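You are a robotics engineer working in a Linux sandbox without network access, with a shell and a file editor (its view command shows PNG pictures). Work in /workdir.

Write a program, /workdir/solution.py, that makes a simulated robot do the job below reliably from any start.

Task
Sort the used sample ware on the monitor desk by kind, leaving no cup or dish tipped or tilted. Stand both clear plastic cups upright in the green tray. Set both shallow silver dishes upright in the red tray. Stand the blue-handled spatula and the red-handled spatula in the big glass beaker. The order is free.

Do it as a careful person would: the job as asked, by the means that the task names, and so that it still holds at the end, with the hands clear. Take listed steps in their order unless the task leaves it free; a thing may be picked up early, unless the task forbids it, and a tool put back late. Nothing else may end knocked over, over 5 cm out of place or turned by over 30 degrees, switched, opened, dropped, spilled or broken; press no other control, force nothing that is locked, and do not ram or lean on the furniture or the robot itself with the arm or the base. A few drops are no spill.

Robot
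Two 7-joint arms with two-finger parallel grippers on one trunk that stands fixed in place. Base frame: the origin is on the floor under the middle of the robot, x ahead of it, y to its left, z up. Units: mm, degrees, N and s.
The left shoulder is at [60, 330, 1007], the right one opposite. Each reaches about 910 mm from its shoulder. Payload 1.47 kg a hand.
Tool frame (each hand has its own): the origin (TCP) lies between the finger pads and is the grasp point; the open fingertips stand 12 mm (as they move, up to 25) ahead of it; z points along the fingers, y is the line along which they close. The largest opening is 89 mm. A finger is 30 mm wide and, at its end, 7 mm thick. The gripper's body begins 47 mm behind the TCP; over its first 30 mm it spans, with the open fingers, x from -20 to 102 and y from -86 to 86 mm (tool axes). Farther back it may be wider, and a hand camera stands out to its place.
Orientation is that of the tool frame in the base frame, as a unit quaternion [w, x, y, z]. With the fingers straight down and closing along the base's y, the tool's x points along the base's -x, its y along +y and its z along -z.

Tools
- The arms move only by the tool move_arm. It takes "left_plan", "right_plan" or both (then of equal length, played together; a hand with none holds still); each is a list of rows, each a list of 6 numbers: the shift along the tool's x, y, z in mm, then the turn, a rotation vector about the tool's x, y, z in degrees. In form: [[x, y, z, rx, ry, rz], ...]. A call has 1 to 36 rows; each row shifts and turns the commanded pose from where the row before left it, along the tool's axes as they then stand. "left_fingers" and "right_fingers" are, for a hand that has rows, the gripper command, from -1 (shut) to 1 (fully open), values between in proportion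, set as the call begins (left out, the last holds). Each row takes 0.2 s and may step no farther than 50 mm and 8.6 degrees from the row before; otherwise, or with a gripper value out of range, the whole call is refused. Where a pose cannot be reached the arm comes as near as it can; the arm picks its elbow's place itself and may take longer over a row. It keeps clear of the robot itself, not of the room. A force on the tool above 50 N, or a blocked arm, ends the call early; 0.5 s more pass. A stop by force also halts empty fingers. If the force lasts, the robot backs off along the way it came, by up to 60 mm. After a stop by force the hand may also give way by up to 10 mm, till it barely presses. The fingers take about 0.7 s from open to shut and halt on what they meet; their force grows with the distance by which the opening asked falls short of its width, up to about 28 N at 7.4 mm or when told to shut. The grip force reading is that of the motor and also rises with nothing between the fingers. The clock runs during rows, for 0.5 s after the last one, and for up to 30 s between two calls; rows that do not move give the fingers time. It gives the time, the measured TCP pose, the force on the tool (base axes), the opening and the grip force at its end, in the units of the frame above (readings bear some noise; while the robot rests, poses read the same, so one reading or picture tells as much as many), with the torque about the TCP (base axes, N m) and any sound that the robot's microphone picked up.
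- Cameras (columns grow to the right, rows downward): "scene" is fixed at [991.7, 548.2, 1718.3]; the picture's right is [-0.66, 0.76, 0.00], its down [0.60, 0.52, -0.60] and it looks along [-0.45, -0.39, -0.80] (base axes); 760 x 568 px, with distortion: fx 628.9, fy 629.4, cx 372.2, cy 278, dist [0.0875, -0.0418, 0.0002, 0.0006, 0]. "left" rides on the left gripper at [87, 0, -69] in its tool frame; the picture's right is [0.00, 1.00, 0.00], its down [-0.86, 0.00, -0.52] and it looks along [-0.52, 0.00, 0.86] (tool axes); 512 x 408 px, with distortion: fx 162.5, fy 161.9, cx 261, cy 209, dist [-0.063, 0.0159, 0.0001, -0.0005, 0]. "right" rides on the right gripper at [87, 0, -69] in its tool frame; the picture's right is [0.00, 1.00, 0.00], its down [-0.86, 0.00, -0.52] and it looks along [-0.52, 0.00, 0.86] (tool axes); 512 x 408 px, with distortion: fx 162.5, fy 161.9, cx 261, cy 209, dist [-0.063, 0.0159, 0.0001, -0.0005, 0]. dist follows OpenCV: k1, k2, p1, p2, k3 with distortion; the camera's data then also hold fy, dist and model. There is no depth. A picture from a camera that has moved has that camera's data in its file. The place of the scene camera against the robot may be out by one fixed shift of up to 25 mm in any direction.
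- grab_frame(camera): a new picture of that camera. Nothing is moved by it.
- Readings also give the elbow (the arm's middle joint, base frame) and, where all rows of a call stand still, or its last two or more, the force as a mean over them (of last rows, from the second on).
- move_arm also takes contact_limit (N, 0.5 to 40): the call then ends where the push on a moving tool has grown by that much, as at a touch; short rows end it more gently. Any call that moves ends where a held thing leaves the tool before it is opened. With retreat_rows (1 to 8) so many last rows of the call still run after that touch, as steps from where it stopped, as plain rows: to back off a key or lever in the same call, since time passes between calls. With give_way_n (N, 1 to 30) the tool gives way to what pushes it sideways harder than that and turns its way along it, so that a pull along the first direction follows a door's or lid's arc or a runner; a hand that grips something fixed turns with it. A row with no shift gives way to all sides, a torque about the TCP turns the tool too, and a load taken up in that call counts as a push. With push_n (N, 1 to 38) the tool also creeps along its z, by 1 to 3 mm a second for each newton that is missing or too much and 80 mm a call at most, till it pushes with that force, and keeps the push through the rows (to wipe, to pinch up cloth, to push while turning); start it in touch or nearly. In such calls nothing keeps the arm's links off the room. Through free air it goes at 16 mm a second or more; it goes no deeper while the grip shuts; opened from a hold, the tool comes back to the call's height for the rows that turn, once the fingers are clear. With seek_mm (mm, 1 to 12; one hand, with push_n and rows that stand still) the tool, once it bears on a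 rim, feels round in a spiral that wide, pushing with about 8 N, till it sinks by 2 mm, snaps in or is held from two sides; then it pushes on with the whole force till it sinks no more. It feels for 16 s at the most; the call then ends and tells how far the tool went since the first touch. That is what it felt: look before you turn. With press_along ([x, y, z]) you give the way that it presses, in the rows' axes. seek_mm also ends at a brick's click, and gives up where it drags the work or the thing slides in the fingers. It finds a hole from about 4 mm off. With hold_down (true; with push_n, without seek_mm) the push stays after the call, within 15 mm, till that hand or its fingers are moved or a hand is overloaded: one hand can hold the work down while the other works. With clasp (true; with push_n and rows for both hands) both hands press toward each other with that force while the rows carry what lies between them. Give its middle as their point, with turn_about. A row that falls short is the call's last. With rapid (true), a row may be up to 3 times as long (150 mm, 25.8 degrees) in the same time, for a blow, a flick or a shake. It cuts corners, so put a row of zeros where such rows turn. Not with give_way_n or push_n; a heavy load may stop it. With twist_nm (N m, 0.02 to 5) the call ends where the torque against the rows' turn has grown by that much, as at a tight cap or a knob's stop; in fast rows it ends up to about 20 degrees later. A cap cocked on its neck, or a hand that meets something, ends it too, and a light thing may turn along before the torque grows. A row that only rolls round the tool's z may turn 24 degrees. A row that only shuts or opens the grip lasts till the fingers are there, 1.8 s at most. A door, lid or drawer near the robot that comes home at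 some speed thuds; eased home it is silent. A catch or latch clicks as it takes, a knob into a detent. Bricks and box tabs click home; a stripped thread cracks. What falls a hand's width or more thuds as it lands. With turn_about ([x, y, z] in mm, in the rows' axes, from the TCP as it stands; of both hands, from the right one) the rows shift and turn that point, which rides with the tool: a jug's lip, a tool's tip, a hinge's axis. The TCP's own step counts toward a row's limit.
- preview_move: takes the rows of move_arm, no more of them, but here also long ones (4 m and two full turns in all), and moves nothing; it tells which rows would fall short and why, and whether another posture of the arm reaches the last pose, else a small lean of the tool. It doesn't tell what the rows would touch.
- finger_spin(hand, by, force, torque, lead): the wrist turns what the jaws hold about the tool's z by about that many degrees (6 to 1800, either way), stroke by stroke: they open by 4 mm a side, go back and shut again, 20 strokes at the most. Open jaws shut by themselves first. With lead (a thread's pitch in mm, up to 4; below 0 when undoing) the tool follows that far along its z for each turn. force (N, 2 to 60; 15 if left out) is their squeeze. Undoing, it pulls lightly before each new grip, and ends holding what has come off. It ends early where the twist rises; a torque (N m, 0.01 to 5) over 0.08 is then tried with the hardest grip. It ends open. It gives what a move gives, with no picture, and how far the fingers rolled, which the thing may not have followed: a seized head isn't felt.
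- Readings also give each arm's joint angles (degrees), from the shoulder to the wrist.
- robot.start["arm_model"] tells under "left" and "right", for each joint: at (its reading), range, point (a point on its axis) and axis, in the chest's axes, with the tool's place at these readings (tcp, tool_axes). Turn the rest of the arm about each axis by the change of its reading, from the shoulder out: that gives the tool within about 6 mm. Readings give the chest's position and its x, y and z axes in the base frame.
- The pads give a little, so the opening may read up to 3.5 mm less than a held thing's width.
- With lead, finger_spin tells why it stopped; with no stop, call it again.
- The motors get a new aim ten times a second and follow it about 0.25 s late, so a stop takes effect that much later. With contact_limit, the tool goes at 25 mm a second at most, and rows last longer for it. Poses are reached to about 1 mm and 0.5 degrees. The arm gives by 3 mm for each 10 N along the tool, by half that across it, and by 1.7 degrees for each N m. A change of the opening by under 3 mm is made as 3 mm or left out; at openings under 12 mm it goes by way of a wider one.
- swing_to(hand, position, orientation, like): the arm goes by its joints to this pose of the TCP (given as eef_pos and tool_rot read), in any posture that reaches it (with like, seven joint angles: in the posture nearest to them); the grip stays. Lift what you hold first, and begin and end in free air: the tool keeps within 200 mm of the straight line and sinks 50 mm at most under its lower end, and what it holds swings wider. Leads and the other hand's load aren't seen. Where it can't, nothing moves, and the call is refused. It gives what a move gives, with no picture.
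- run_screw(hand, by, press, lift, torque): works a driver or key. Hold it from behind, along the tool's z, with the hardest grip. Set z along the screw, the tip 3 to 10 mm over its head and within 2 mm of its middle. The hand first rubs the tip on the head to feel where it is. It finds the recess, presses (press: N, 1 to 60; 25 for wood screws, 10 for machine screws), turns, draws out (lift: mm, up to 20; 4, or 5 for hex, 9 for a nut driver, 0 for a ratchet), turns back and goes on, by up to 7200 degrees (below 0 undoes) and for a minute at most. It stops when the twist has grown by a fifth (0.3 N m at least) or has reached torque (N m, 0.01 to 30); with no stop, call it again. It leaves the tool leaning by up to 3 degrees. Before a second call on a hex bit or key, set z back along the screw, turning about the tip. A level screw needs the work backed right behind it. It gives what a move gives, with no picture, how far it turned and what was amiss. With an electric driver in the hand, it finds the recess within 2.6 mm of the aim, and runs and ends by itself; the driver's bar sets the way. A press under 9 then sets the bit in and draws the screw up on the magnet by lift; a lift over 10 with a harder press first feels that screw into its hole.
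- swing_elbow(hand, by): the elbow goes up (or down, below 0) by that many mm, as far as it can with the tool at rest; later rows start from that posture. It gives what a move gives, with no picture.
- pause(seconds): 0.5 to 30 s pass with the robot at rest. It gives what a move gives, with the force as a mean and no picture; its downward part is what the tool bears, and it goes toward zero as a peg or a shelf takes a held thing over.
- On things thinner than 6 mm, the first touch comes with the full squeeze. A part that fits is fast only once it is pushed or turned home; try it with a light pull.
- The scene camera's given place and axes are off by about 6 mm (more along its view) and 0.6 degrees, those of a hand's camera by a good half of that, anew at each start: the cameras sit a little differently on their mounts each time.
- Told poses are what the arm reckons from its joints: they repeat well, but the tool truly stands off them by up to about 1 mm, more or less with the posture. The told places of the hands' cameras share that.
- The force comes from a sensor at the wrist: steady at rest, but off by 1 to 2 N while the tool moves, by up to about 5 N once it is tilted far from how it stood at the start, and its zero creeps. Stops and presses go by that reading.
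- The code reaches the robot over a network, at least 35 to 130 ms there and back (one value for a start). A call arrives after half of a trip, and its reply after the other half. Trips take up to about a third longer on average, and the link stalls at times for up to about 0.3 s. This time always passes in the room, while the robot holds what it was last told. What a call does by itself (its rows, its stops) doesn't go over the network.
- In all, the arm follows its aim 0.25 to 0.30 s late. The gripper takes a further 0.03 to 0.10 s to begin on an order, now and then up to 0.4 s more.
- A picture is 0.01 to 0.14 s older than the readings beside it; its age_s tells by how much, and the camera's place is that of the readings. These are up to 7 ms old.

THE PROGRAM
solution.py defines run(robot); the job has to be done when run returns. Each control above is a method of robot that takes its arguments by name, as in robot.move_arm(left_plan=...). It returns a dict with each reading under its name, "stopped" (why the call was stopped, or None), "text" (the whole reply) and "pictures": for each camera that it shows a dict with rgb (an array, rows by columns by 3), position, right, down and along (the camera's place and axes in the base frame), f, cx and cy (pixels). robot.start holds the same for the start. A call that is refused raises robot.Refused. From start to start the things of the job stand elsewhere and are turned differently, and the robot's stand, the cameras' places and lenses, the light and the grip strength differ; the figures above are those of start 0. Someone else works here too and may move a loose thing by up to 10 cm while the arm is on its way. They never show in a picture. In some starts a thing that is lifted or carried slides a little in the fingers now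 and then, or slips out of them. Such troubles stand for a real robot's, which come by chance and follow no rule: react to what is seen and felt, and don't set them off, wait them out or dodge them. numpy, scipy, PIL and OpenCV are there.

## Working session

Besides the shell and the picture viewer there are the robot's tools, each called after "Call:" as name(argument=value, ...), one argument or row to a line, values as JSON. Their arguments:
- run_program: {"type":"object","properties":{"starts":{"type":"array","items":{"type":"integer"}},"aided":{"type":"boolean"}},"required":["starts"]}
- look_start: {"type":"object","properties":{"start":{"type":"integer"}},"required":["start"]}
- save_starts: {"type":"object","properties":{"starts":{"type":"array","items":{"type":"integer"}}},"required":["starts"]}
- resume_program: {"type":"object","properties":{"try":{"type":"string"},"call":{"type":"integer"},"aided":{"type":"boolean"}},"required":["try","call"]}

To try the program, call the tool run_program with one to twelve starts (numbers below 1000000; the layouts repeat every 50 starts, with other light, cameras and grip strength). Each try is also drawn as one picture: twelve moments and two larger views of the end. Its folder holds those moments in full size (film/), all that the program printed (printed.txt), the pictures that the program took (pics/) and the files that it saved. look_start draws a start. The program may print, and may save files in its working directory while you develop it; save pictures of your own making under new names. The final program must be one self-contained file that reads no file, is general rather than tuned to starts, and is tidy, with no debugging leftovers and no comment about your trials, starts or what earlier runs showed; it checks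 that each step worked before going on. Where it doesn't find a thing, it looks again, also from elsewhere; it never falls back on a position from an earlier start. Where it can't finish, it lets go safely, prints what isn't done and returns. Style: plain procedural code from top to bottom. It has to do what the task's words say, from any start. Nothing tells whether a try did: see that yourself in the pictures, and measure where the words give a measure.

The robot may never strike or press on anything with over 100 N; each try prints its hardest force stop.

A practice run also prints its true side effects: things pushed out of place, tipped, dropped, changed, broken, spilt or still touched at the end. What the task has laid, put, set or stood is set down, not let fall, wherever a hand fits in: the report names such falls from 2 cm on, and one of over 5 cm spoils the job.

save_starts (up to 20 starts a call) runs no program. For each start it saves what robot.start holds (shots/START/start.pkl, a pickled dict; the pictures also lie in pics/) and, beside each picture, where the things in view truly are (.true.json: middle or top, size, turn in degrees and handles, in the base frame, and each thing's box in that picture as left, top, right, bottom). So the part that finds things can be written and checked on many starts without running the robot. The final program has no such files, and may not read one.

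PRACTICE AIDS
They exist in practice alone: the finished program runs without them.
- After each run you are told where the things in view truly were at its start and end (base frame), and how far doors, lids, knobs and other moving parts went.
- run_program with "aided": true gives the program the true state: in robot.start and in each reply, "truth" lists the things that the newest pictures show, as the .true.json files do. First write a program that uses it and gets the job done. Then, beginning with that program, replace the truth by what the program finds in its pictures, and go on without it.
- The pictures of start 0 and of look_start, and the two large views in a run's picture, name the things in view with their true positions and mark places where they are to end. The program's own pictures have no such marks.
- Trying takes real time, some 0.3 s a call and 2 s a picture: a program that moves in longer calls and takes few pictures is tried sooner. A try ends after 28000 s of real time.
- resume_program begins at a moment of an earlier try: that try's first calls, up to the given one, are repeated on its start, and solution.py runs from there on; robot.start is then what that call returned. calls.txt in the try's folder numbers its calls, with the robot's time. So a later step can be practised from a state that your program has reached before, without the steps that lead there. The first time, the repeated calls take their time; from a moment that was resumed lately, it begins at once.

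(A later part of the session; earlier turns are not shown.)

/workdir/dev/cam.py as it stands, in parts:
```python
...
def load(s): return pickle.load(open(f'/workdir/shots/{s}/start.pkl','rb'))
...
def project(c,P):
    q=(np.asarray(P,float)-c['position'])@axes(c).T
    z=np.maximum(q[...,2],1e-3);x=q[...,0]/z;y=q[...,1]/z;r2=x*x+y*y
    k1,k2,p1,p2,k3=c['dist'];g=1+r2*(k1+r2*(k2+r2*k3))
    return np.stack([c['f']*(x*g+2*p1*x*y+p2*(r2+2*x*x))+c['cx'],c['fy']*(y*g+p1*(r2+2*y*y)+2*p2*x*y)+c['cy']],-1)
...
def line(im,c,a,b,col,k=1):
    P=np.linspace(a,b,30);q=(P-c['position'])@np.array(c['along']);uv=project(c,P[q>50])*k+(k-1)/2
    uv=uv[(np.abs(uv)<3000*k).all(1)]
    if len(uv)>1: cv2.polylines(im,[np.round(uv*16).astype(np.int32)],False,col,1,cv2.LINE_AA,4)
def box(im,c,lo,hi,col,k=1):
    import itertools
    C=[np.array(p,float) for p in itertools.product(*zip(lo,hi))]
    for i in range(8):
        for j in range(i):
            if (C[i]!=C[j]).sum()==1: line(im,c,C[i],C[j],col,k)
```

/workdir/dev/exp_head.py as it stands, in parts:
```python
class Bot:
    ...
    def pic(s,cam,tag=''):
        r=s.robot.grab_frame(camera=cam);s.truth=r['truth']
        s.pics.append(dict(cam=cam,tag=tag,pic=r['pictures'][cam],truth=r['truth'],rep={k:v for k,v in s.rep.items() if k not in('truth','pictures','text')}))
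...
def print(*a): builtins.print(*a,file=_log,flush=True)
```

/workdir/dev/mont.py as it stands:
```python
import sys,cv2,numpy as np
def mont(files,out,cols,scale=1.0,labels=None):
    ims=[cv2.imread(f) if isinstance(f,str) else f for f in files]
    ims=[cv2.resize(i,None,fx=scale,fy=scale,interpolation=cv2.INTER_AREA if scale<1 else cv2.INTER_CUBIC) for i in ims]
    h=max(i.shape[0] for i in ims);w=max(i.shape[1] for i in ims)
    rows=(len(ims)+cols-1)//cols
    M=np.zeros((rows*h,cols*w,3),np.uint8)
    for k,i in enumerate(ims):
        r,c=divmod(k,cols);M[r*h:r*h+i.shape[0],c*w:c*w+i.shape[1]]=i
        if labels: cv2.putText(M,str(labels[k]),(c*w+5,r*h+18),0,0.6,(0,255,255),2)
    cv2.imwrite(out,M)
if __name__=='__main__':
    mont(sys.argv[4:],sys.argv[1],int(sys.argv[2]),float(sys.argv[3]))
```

View /workdir/dev/z.png

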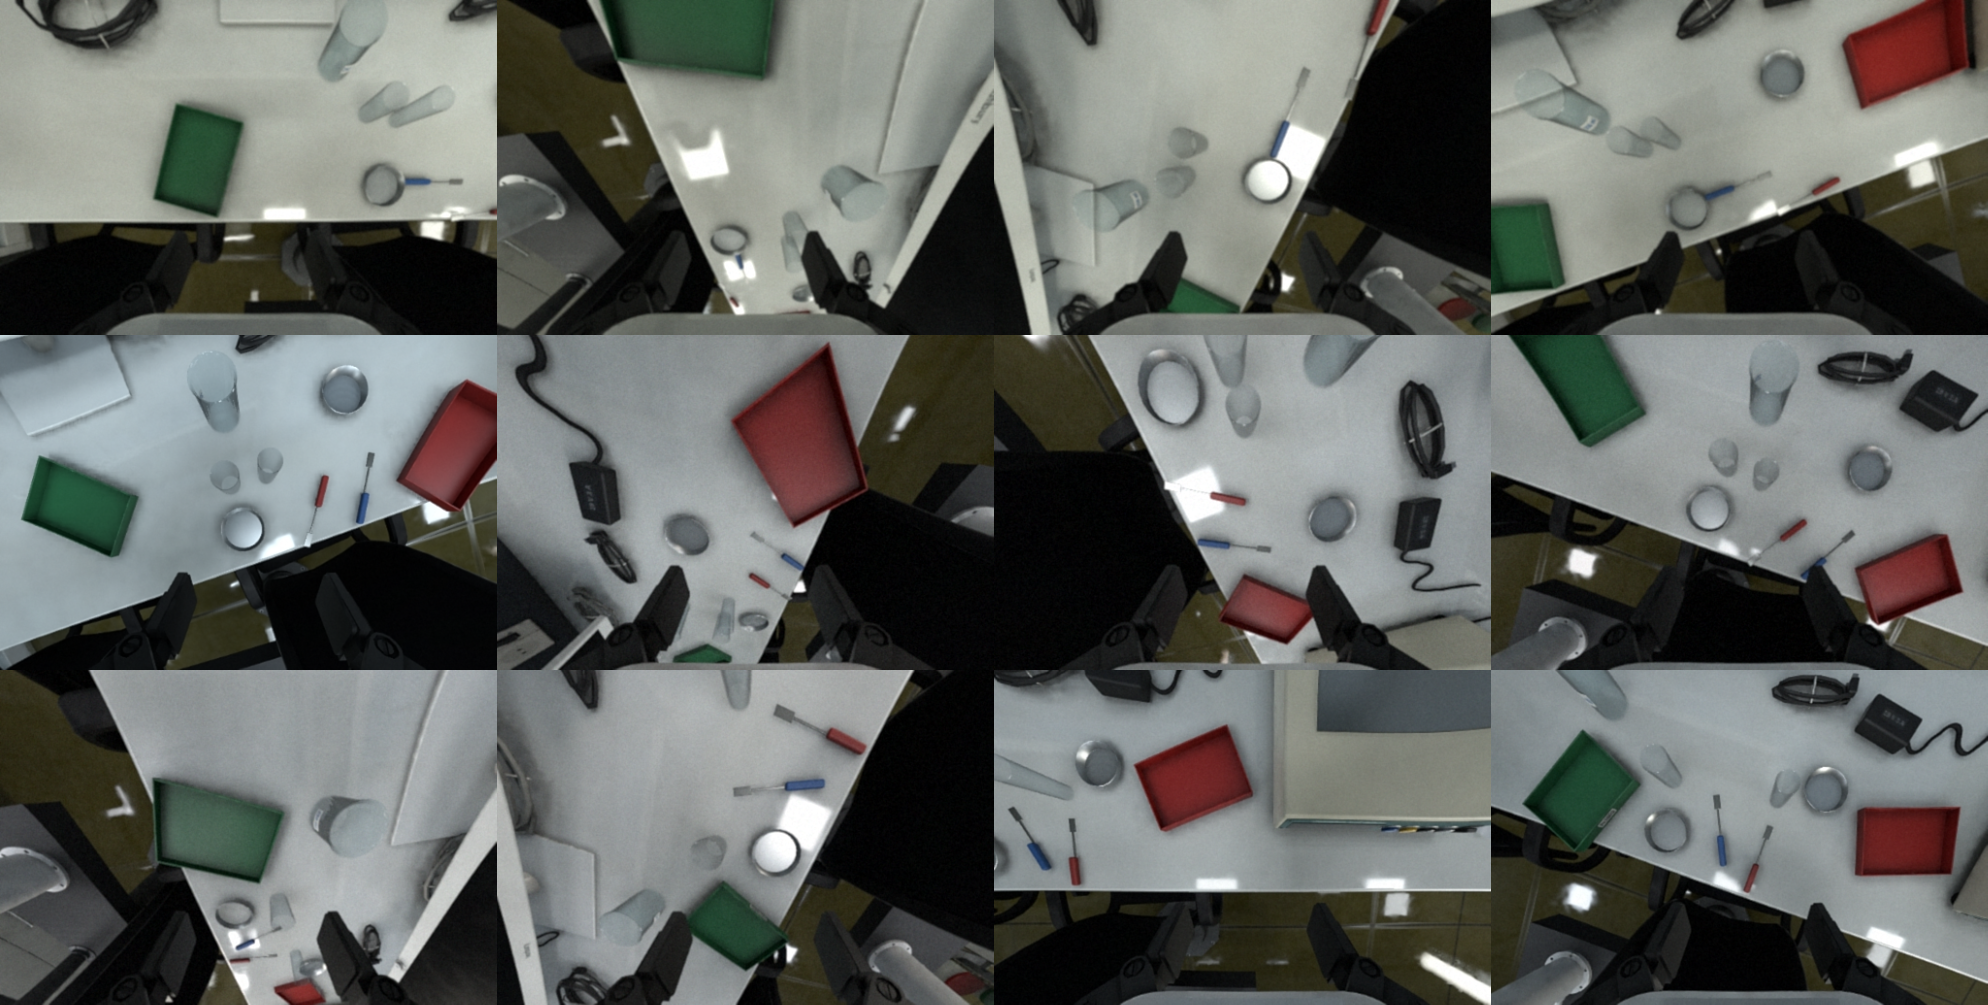

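```bash
cd /workdir; cat > dev/vis0.py <<'E'
import numpy as np, cv2, pickle
from scipy.spatial.transform import Rotation as Rot
from scipy.optimize import minimize
DESK=785.
ROUND={'short cup':[17,23,72],'tall cup':[14,19,85],'beaker':[33,35,92],'dish':[37.5,43,15]}
NAME={'sample cup':'short cup','tall sample cup':'tall cup','mixing beaker':'beaker','weighing dish':'dish','lab spatula':'spatula','passed tray':'tray','rejected tray':'tray'}
def make_view(pic,gap=89):
    rgb=pic['rgb'].astype(np.float32)
    lum=np.log(cv2.GaussianBlur(rgb@np.float32([.3,.5,.2]),(0,0),0.8)+25)
    col=np.log(cv2.GaussianBlur(rgb,(0,0),1.2)+25)
    Z=0;E=0
    for ch in (lum,0.6*(col[...,0]-col[...,1]),0.4*(col[...,2]-col[...,1])):
        g=cv2.Scharr(ch,cv2.CV_32F,1,0)/32+1j*cv2.Scharr(ch,cv2.CV_32F,0,1)/32
        Z=Z+g*g;E=E+np.abs(g)**2
    floor=np.median(E[lum>np.percentile(lum,65)])
    Z=Z/(0.5*E+cv2.GaussianBlur(E,(0,0),2.0)+5*floor)
    v=dict(pic);v['axes']=np.array([pic['right'],pic['down'],pic['along']],float);v['position']=np.array(pic['position'],float)
    ok=np.ones(lum.shape,np.float32);ok[:2]=ok[:,:2]=ok[:,-2:]=0;ok[-2:]=0
    if lum.shape[1]==512:
        ok[325:]=0
        for s in (1,-1): cv2.fillConvexPoly(ok,np.int32([[261+s*65,232],[261+s*90,232],[261+s*200,330],[261+s*55,330]]),0)
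    v['field']=np.dstack([Z.real*ok,Z.imag*ok,ok]).astype(np.float32);v['floor']=floor
    return v
def sample(v,P,T):
    q=(P-v['position'])@v['axes'].T;t=T@v['axes'].T
    z=np.maximum(q[...,2],1);w=(q[...,0]+1j*q[...,1])/z;d=t[...,0]+1j*t[...,1]-w*t[...,2]
    r2=w.real**2+w.imag**2;k=v['dist'];w=w*(1+r2*(k[0]+r2*k[1]))
    u=(w.real*v['f']+v['cx']).astype(np.float32);vv=(w.imag*v['fy']+v['cy']).astype(np.float32)
    u[(r2>5)|(z<=1)]=-9
    f=cv2.remap(v['field'],u,vv,cv2.INTER_LINEAR);d=d*d/(np.abs(d)**2+1e-9)
    return -(f[...,0]*d.real+f[...,1]*d.imag),f[...,2],u,vv
def round_outline(dims,eye,n=32,kind=''):
    r0,r1,h=dims;k=(r1-r0)/h
    th=np.arctan2(eye[:,1],eye[:,0])[:,None];rho=np.hypot(eye[:,0],eye[:,1])[:,None]+1e-6
    al=np.arccos(np.clip((r0+k*eye[:,2:3])/rho,-1,1))
    a=(np.arange(n)+.5)/n*2*np.pi-np.pi;s=(np.arange(8)+.5)/8
    ang=np.concatenate([th+a,th+a,th+al+0*s,th-al+0*s],1);z=np.r_[np.ones(n),np.zeros(n),s,s]
    c,sn=np.cos(ang),np.sin(ang);r=r0+(r1-r0)*z
    P=np.stack([r*c,r*sn,z*h+0*c],-1)
    ring=(np.arange(len(z))<2*n)
    T=np.stack([np.where(ring,-sn,k*c),np.where(ring,c,k*sn),np.where(ring,0,1)+0*c],-1)
    near=np.abs(a)<al
    if kind=='dish': W=np.concatenate([np.ones(near.shape),0.7*(np.abs(a)>al+0.5),np.zeros((len(eye),16))],1)
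    else: W=np.concatenate([np.where(near,0.4,1),near*r0/r1,np.sin(al)*np.ones(16)],1)
    return P,T,W
def lines(segs):
    P=[];T=[]
    for a,b,n in segs:
        a=np.array(a,float);b=np.array(b,float)
        P+=[a+(b-a)*(i+.5)/n for i in range(n)];T+=[b-a]*n
    return np.array(P),np.array(T)
def tray_outline(eye,d=(100,70,22)):
    a,b,h=d;segs=[];
    for z in (h,0):
        segs+=[([a,-b,z],[a,b,z],7),([-a,-b,z],[-a,b,z],7),([-a,b,z],[a,b,z],10),([-a,-b,z],[a,-b,z],10)]
    P,T=lines(segs);N=np.where(np.abs(P[:,:1])>=a,[1,0,0],[0,1,0])*np.sign(P)
    facing=(eye@N.T-(P*N).sum(1))>0
    W=np.where(P[:,2]>0,~facing,facing)*1.
    return P+0*eye[:,None],T+0*eye[:,None],W
def outline(kind,eye,dims=None):
    if kind=='tray': return tray_outline(eye,dims if dims is not None else (100,70,22))
    return round_outline(dims if dims is not None else ROUND[kind],eye,kind=kind)
def support(v,kind,pos,R,dims=None):
    pos=np.atleast_2d(pos);R=np.broadcast_to(R,(len(pos),3,3))
    P,T,W=outline(kind,((v['position']-pos)[:,None]@R)[:,0],dims)
    Rt=R.transpose(0,2,1);s,ok,u,vv=sample(v,pos[:,None]+P@Rt,T@Rt)
    return (s*W).sum(1)/W.sum(1),(ok*W).sum(1)/W.sum(1),(u,vv,W,s)
def true_things(pics):
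    T={}
    for p in pics:
        for t in p['truth']:
            if t['name'] in NAME:
                c=t.get('centre',t.get('top'));T[(t['name'],round(c[0]),round(c[1]))]=(NAME[t['name']],np.array([c[0],c[1],DESK]),Rot.from_euler('z',t['yaw'],degrees=True).as_matrix(),t['name'])
    return list(T.values())
def shifted(v,x):
    w=dict(v);w['position']=v['position']+x[:3]@v['axes'];w['axes']=Rot.from_rotvec(x[3:]/4,degrees=True).as_matrix()@v['axes'];return w
E
cat > dev/fitdims.py <<'E'
import sys; sys.path.insert(0,'dev')
from vis0 import *
np.set_printoptions(suppress=True,precision=1,linewidth=200)
D=[]
for s in range(12):
    pics=pickle.load(open(f'runs/005_start{s}/pics.pkl','rb'));T=[t for t in true_things(pics) if t[0]!='spatula']
    for h in ('left','right'):
        V=[make_view(p['pic']) for p in pics if p['cam']==h]
        pairs=[(i,t) for i,v in enumerate(V) for t in T if support(v,*t[:3])[1][0]>0.7]
        D.append(dict(s=s,h=h,V=V,pairs=pairs,x=np.zeros(6)))
dims={k:np.array(v,float) for k,v in ROUND.items()};dims['tray']=np.array([100,70,22.])
for rnd in range(2):
    for d in D:
        def f(x):
            W=[shifted(v,x) for v in d['V']];return -np.mean([support(W[i],*t[:3],dims[t[0]])[0][0] for i,t in d['pairs']])
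        r=minimize(f,d['x'],method='Nelder-Mead',options=dict(initial_simplex=d['x']+np.r_[np.zeros((1,6)),np.eye(6)*2.5],xatol=.1,fatol=1e-3,maxfev=250));d['x']=r.x;d['W']=[shifted(v,r.x) for v in d['V']]
        if rnd==1: print(d['s'],d['h'],r.x[:3],(r.x[3:]/4).round(2).tolist(),round(f(np.zeros(6)),2),round(r.fun,2),'noise',round(1000*d['V'][0]['floor']**.5,1))
    for k in dims:
        L=[(d['W'][i],t) for d in D for i,t in d['pairs'] if t[0]==k]
        r=minimize(lambda x:-np.mean([support(v,*t[:3],x)[0][0] for v,t in L]),dims[k],method='Nelder-Mead',options=dict(initial_simplex=dims[k]+np.r_[np.zeros((1,3)),np.eye(3)*2],xatol=.1,fatol=1e-3))
        dims[k]=r.x;print(k,r.x,round(r.fun,2),len(L))
pickle.dump({(d['s'],d['h']):d['x'] for d in D},open('dev/calib.pkl','wb'))
X=np.array([d['x'] for d in D]);print(X.mean(0),X.std(0))
E
time python3 dev/fitdims.py
```

```text
short cup [19.1 24.1 71.5] -0.75 63
tall cup [15.7 20.1 84.2] -0.69 64
beaker [31.4 35.9 91.4] -0.63 40
dish [38.8 43.7 15.3] -0.59 128
tray [98.1 68.3 21.5] -0.83 93
0 left [ 0.1 -0.3  2.2] [0.46, -0.17, -0.41] -0.51 -0.77 noise 4.4
0 right [-0.9  1.2  0.8] [-0.18, 0.17, -0.15] -0.62 -0.72 noise 3.2
1 left [-3.  -3.7  1.7] [-0.1, -0.28, 0.22] -0.41 -0.76 noise 2.6
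1 right [0.7 0.2 2.9] [0.45, -0.02, 0.04] -0.46 -0.65 noise 6.4
2 left [-0.1  4.7 -1.3] [0.11, 0.01, 0.22] -0.42 -0.76 noise 2.2
2 right [ 0.5 -0.6 -2.5] [0.11, -0.12, 0.07] -0.62 -0.67 noise 6.2
3 left [ 4.3  1.4 -6.8] [0.25, 0.14, 0.15] -0.39 -0.71 noise 3.3
3 right [ 1.2  1.1 -4.5] [0.18, -0.48, -0.38] -0.42 -0.67 noise 2.8
4 left [-3.4 -0.9 -2.2] [0.55, -0.15, 0.09] -0.52 -0.72 noise 4.6
4 right [-0.1 -4.6  1.2] [0.21, -0.17, 0.36] -0.54 -0.69 noise 4.6
5 left [-0.5 -1.4  7. ] [0.23, -0.05, 0.15] -0.43 -0.74 noise 3.0
5 right [-2.7 -0.   1.7] [0.07, -0.09, -0.18] -0.62 -0.72 noise 2.9
6 left [ 0.1  1.1 -2.2] [0.39, -0.04, -0.02] -0.5 -0.74 noise 2.8
6 right [ 0.5 -4.7 -7.4] [0.65, 0.05, -0.17] -0.4 -0.68 noise 3.7
7 left [ 4.6  2.6 -0.8] [-0.29, -0.72, 0.33] -0.28 -0.71 noise 2.9
7 right [-1.2  0.5  4. ] [0.22, 0.26, 0.23] -0.41 -0.7 noise 4.3
8 left [ 3.3  1.5 -6.2] [-0.14, -0.31, -0.13] -0.37 -0.65 noise 4.0
8 right [-0.7  0.7  3. ] [0.16, 0.15, 0.01] -0.51 -0.7 noise 3.0
9 left [ 3.2  0.2 -4. ] [0.12, 0.31, -0.22] -0.5 -0.74 noise 2.7
9 right [ 1.9 -1.  -0.5] [0.39, 0.13, 0.35] -0.56 -0.66 noise 3.2
10 left [-0.8  0.   4.8] [0.09, -0.58, -0.01] -0.52 -0.75 noise 3.8
10 right [-3.7  1.2  3.3] [0.29, -0.38, 0.5] -0.36 -0.67 noise 4.2
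11 left [-0.8 -5.3  4.8] [0.02, 0.23, 0.22] -0.33 -0.67 noise 4.9
11 right [-0.8 -0.  -4.4] [0.07, 0.17, -0.0] -0.5 -0.71 noise 5.2
short cup [19.1 24.2 71.4] -0.76 63
tall cup [15.7 20.2 84.1] -0.7 64
beaker [31.4 35.9 91.4] -0.64 40
dish [38.9 43.8 15.3] -0.6 128
tray [98.1 68.3 21.1] -0.85 93
[ 0.1 -0.3 -0.2  0.7 -0.3  0.2] [2.2 2.3 3.9 0.9 1.1 0.9]
real	1m25.620s
user	1m21.044s
sys	0m4.243s
```

```bash
cd /workdir; python3 - <<'E'
import sys; sys.path.insert(0,'dev')
from vis0 import *
from cam import project
cal=pickle.load(open('dev/calib.pkl','rb'))
P=pickle.load(open('runs/007_start0/pics.pkl','rb'))
outs=[]
for i,h in((0,'right'),(3,'left'),(4,'left')):
    v=shifted(make_view(P[i]['pic']),cal[(0,h)]);v['right'],v['down'],v['along']=v['axes']
    u=np.array([np.cos(np.radians(103)),np.sin(np.radians(103)),0]);n=np.cross([0,0,1],u)
    a,b=np.meshgrid(np.arange(-90,90,1/6),np.arange(-15,15,1/6))
    uv=project(v,np.array([604,-15,791.])+a[...,None]*u+b[...,None]*n).astype(np.float32)
    o=cv2.remap(v['rgb'][...,::-1].copy(),uv[...,0],uv[...,1],cv2.INTER_CUBIC)
    for k in range(-90,90,10): cv2.line(o,((k+90)*6,0),((k+90)*6,25),(0,0,0),1);cv2.putText(o,str(k),((k+90)*6+2,20),0,0.4,(0,0,0),1)
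    outs.append(o)
cv2.imwrite('dev/z.png',cv2.vconcat(outs))
# colours
np.set_printoptions(suppress=True,precision=2,linewidth=200)
C={}
for s in range(12):
    pics=pickle.load(open(f'runs/005_start{s}/pics.pkl','rb'))
    for p in pics[:8]:
        v=shifted(make_view(p['pic']),cal[(s,p['cam'])]);v['right'],v['down'],v['along']=v['axes']
        rgb=cv2.GaussianBlur(v['rgb'].astype(np.float32),(0,0),1);white=np.median(rgb[rgb.sum(2)>np.percentile(rgb.sum(2),70)],0)
        rgb=rgb/white
        for k,pos,R,name in true_things(pics):
            pts={'spatula':[pos+R@[-45,0,9]],'tray':[pos+R@[x,y,3] for x in(-60,0,60) for y in(-30,30)]}.get(k,[pos+[0,0,40]]*(k!='dish'))
            for q in pts:
                u,w=np.round(project(v,q)).astype(int)
                if 5<u<507 and 5<w<230 and np.linalg.norm(q-v['position'])<500:
                    c=rgb[w,u];nm=name if k!='spatula' else name+('R' if c[0]>c[2] else 'B')
                    C.setdefault(nm,[]).append([*c,*[(c[i]-np.delete(c,i).max())/(c.max()+.1) for i in range(3)]])
for k,c in C.items(): print(k,len(c),np.percentile(c,2,0),np.median(c,0),np.percentile(c,98,0))
E
```

```text
passed tray 161 [ 0.19  0.41  0.28 -0.45  0.13 -0.28] [ 0.25  0.47  0.34 -0.38  0.24 -0.24] [ 0.49  0.62  0.53 -0.19  0.28 -0.13]
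sample cup 50 [ 0.72  0.73  0.74 -0.05 -0.02 -0.01] [ 0.81  0.83  0.84 -0.02 -0.01  0.01] [ 0.89  0.91  0.91 -0.    0.01  0.02]
mixing beaker 40 [ 0.67  0.71  0.72 -0.09 -0.03 -0.  ] [ 0.75  0.8   0.81 -0.07 -0.02  0.02] [ 0.91  0.92  0.94 -0.02  0.    0.03]
tall sample cup 48 [ 0.71  0.73  0.73 -0.05 -0.01 -0.  ] [ 0.82  0.84  0.85 -0.03 -0.01  0.01] [ 0.92  0.92  0.93 -0.01  0.    0.01]
lab spatulaB 48 [ 0.24  0.37  0.55 -0.55 -0.34  0.24] [ 0.32  0.46  0.7  -0.46 -0.3   0.3 ] [ 0.48  0.58  0.8  -0.35 -0.24  0.34]
lab spatulaR 46 [ 0.57  0.23  0.23  0.35 -0.57 -0.57] [ 0.69  0.3   0.29  0.49 -0.49 -0.5 ] [ 0.79  0.48  0.48  0.57 -0.35 -0.35]
rejected tray 203 [ 0.63  0.19  0.19  0.39 -0.63 -0.64] [ 0.78  0.28  0.28  0.57 -0.57 -0.57] [ 0.93  0.51  0.51  0.63 -0.39 -0.39]
```

View /workdir/dev/z.png

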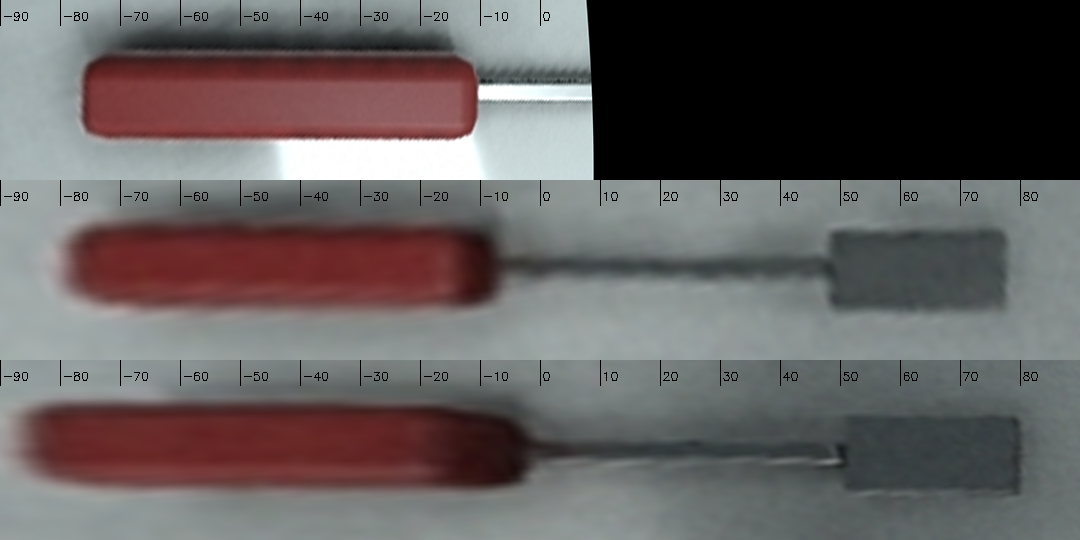

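```bash
cd /workdir; cat > dev/furn.py <<'E'
import sys; sys.path.insert(0,'dev')
from vis0 import *
from cam import line
from mont import mont
cal=pickle.load(open('dev/calib.pkl','rb'))
V=[]
for s in (0,2,3,5,6,7,8,11):
    for p in pickle.load(open(f'runs/005_start{s}/pics.pkl','rb'))[:8]:
        v=shifted(make_view(p['pic']),cal[(s,p['cam'])]);v['right'],v['down'],v['along']=v['axes'];V.append(v)
def sc(segs):
    P,T=lines(segs);a=b=0
    for v in V:
        s,ok,_,_=sample(v,P[None],T[None]);w=np.linalg.norm(P-v['position'],axis=1)<600;a+=(s*w).sum();b+=(ok*w).sum()
    return a/(b+20)
from scipy.ndimage import maximum_filter
def scan(name,f,A,B):
    S=np.array([[sc(f(a,b)) for b in B] for a in A]);pk=np.argwhere((S==maximum_filter(S,3))&(S>0.55*S.max()))
    print(name,sorted([(round(float(S[i,j]),2),float(A[i]),float(B[j])) for i,j in pk],reverse=True)[:5])
scan('edge x',lambda a,b:[([a,-500,785],[a,600,785],40)],np.arange(440,462,1.),[0])
scan('tester side y,z',lambda a,b:[([600,a,b],[800,a,b],12)],np.arange(-560,-480,3.),np.arange(782,930,4.))
scan('tester front x,z',lambda a,b:[([a,-560,b],[a,-720,b],10)],np.arange(550,600,3.),np.arange(782,930,4.))
scan('plate front x,z',lambda a,b:[([a,300,b],[a,470,b],10)],np.arange(815,860,2.),np.arange(783,800,3.))
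scan('plate side y',lambda a,b:[([850,a,b],[920,a,b],6)],np.arange(220,560,2.),[790])
scan('bezel x,z',lambda a,b:[([a,40,b],[a,730,b],30)],np.arange(815,860,3.),np.arange(880,950,3.))
E
time python3 dev/furn.py
python3 - <<'E'
import sys; sys.path.insert(0,'dev')
from cam import *
from mont import mont
ims=[]
for s,c in [(0,'scene'),(7,'scene'),(0,'left'),(8,'left'),(7,'right'),(28,'scene')]:
    c=load(s)['pictures'][c];im=np.ascontiguousarray((255*(c['rgb'][...,::-1]/255.)**0.5).astype(np.uint8))
    box(im,c,[160,-290,550],[340,210,1050],(0,255,0))
    box(im,c,[160,600,550],[340,1100,1050],(0,255,255))
    ims.append(cv2.resize(im,(560,430)))
mont(ims,'dev/z.png',3)
E
```

```text
edge x [(0.85, 441.0, 0.0)]
tester side y,z [(0.72, -491.0, 802.0), (0.68, -491.0, 794.0), (0.66, -488.0, 810.0), (0.62, -494.0, 782.0), (0.6, -485.0, 822.0)]
tester front x,z [(0.71, 586.0, 842.0), (0.71, 583.0, 854.0), (0.71, 580.0, 866.0), (0.71, 577.0, 878.0), (0.7, 592.0, 818.0)]
plate front x,z [(0.78, 855.0, 786.0), (0.75, 849.0, 792.0), (0.69, 843.0, 798.0), (0.54, 847.0, 783.0), (0.54, 839.0, 792.0)]
plate side y [(0.68, 270.0, 790.0), (0.42, 260.0, 790.0), (0.41, 500.0, 790.0)]
bezel x,z [(0.7, 854.0, 913.0), (0.7, 845.0, 895.0), (0.69, 857.0, 886.0), (0.67, 833.0, 904.0), (0.66, 845.0, 919.0)]
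real	0m21.234s
user	0m18.820s
sys	0m2.438s
```

View /workdir/dev/z.png

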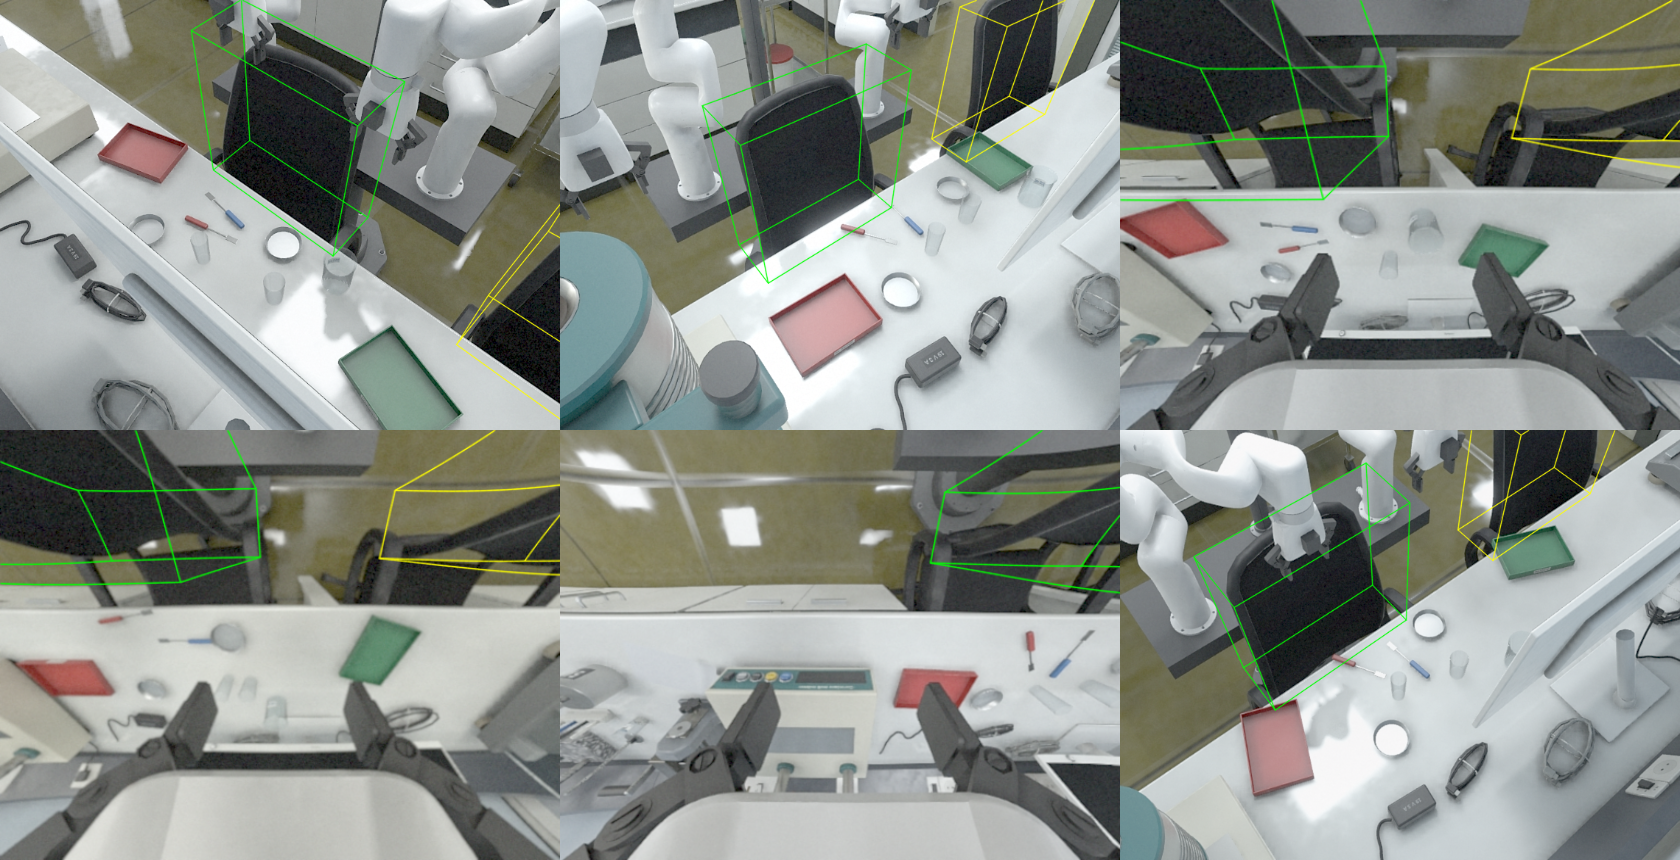

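```bash
cd /workdir; ls; ls dev runs; cat dev/base.py; cat dev/exp_head.py
```

```text
dev
pics
runs
shots
solution.py
start0
dev:
base.py
calib.pkl
cam.py
exp_head.py
fitdims.py
furn.py
m0.png
m1.png
mont.py
vis0.py
z.png

runs:
003_start0
004_start0
005_start0
005_start1
005_start10
005_start11
005_start2
005_start3
005_start4
005_start5
005_start6
005_start7
005_start8
005_start9
006_start0
007_start0
import numpy as np, cv2, pickle
from scipy.spatial.transform import Rotation as Rot

def pose(rep, hand):
    w,x,y,z = rep[hand+'_tool_rot']
    return np.array(rep[hand+'_eef_pos'],float), Rot.from_quat([x,y,z,w]).as_matrix()

def rows_between(p0,R0,p1,R1,step=40,turn=8):
    rv=Rot.from_matrix(R0.T@R1).as_rotvec(degrees=True)
    n=int(max(1,np.ceil(np.linalg.norm(p1-p0)/step),np.ceil(np.linalg.norm(rv)/turn)))
    rows=[];R=R0
    for i in range(n):
        rows.append([*map(float,R.T@(p1-p0)/n),*map(float,rv/n)])
        R=R@Rot.from_rotvec(rv/n,degrees=True).as_matrix()
    return rows
DOWN=np.diag([-1.,1,-1])
def tool(yaw=0,tilt=0):
    return Rot.from_euler('z',yaw,degrees=True).as_matrix()@Rot.from_euler('y',-tilt,degrees=True).as_matrix()@DOWN

def rot_about(axis, ang):
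    K=np.cross(np.eye(3),axis/np.linalg.norm(axis))
    return np.eye(3)+np.sin(ang)[:,None,None]*K+(1-np.cos(ang))[:,None,None]*(K@K)
def fk(arm,q):
    q=np.atleast_2d(q);n=len(q);R=np.tile(np.eye(3),(n,1,1));t=np.tile(arm['chest'],(n,1));P=[];A=[]
    for i in range(7):
        a=arm['axis'][i];p=arm['point'][i]
        P.append(R@p+t);A.append(R@a)
        R=R@rot_about(a,np.radians(q[:,i]-arm['at'][i]));t=P[-1]-R@p
    return R@arm['tcp']+t,R@arm['tool_axes'].T,np.stack(P,1),np.stack(A,1)
def ik(arm,p,R,q,iters=40,rest=None,gain=0.2):
    p=np.atleast_2d(p);q=np.array(np.broadcast_to(q,(len(p),7)),float)
    for it in range(iters):
        t,Q,P,A=fk(arm,q)
        e=np.c_[(p-t)/300,Rot.from_matrix(R@Q.transpose(0,2,1)).as_rotvec()]
        J=np.concatenate([np.cross(A,t[:,None]-P)/300,A],2).transpose(0,2,1)
        Ji=J.transpose(0,2,1)@np.linalg.inv(J@J.transpose(0,2,1)+1e-3*np.eye(6))
        pull=np.zeros_like(q)
        if rest is not None and it<iters-6: pull[:,2]=gain*np.radians(rest-q[:,2])
        d=pull+(Ji@(e-(J@pull[...,None])[...,0])[...,None])[...,0]
        d/=np.maximum(1,np.abs(d).max(1,keepdims=True)/0.4)
        q=np.clip(q+np.degrees(d),arm['range'][:,0]+3,arm['range'][:,1]-3)
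    return q,np.linalg.norm(e,axis=1)*300
def get_arm(start,hand):
    arm={k:np.array(v,float) for k,v in start['arm_model'][hand].items()};arm['chest']=np.array(start['chest position'],float);return arm
def quat(R):
    x,y,z,w=Rot.from_matrix(R).as_quat();return [float(w),float(x),float(y),float(z)]
def toolo(az=0,tilt=0):
    "camera toward azimuth az; fingers tilted toward az"
    return Rot.from_euler('ZY',[az,-tilt],degrees=True).as_matrix()@np.diag([1.,-1,-1])
def seed(hand,p,az):
    s=1 if hand=='left' else -1
    b=np.degrees(np.arctan2(p[1]-s*330,p[0]-60))
    return np.array([-s*b,0,0,100,0,80,s*(((az-b)+180)%360-180)])
class Bot:
    def __init__(s,robot):
        s.robot=robot;s.rep=robot.start;s.arms={h:get_arm(s.rep,h) for h in ('left','right')};s.cmd={h:pose(s.rep,h) for h in s.arms};s.pics=[];s.T={}
        s.upd()
    def upd(s):
        s.truth=s.rep.get('truth',[])
    def note(s,tag,hand):
        rep=s.rep;s.upd()
        print(tag,hand[0],rep[hand+'_eef_pos'],np.round(rep[hand+'_joint angles']).astype(int),'gap',rep[hand+'_finger_gap'],rep[hand+'_gripper_force'],'F',rep[hand+'_contact_force'],(rep['stopped'] or '')[:60],rep['time_s'],[l for l in rep['text'].split('\n') if 'sound' in l or 'heard' in l])
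    def go(s,hand,p,R=None,step=40,**kw):
        p0,R0=s.cmd[hand];R=R0 if R is None else R;p=np.array(p,float)
        s.rep=s.robot.move_arm(**{hand+'_plan':rows_between(p0,R0,p,R,step)},**kw)
        s.cmd[hand]=pose(s.rep,hand) if s.rep['stopped'] else (p,R)
        s.note(f'go {p.round()}',hand)
    def swing(s,hand,p,R,az):
        p=np.array(p,float);q,e=ik(s.arms[hand],p,R,seed(hand,p,az),rest=0)
        s.rep=s.robot.swing_to(hand=hand,position=[float(v) for v in p],orientation=quat(R),like=[float(v) for v in q[0]])
        s.cmd[hand]=(p,R);s.note(f'swing {p.round()}',hand)
    def grip(s,hand,gap):
        s.rep=s.robot.move_arm(**{hand+'_plan':[[0]*6]*2,hand+'_fingers':float(np.clip(gap/44.5-1,-1,1))});s.note(f'grip {gap}',hand)
    def pic(s,cam,tag=''):
        r=s.robot.grab_frame(camera=cam);s.truth=r['truth']
        s.pics.append(dict(cam=cam,tag=tag,pic=r['pictures'][cam],truth=r['truth'],rep={k:v for k,v in s.rep.items() if k not in('truth','pictures','text')}))
    def show(s,name):
        for t in s.truth:
            if name in t['name'] and 'centre' in t: print('    T',t['name'],t['centre'],'yaw',t['yaw'],'tilt',t['tilt'],t['foot_top_z'],t['size'])
    def save(s): pickle.dump(s.pics,open('pics.pkl','wb'))
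_log=open('log.txt','w')
import builtins
def print(*a): builtins.print(*a,file=_log,flush=True)
```

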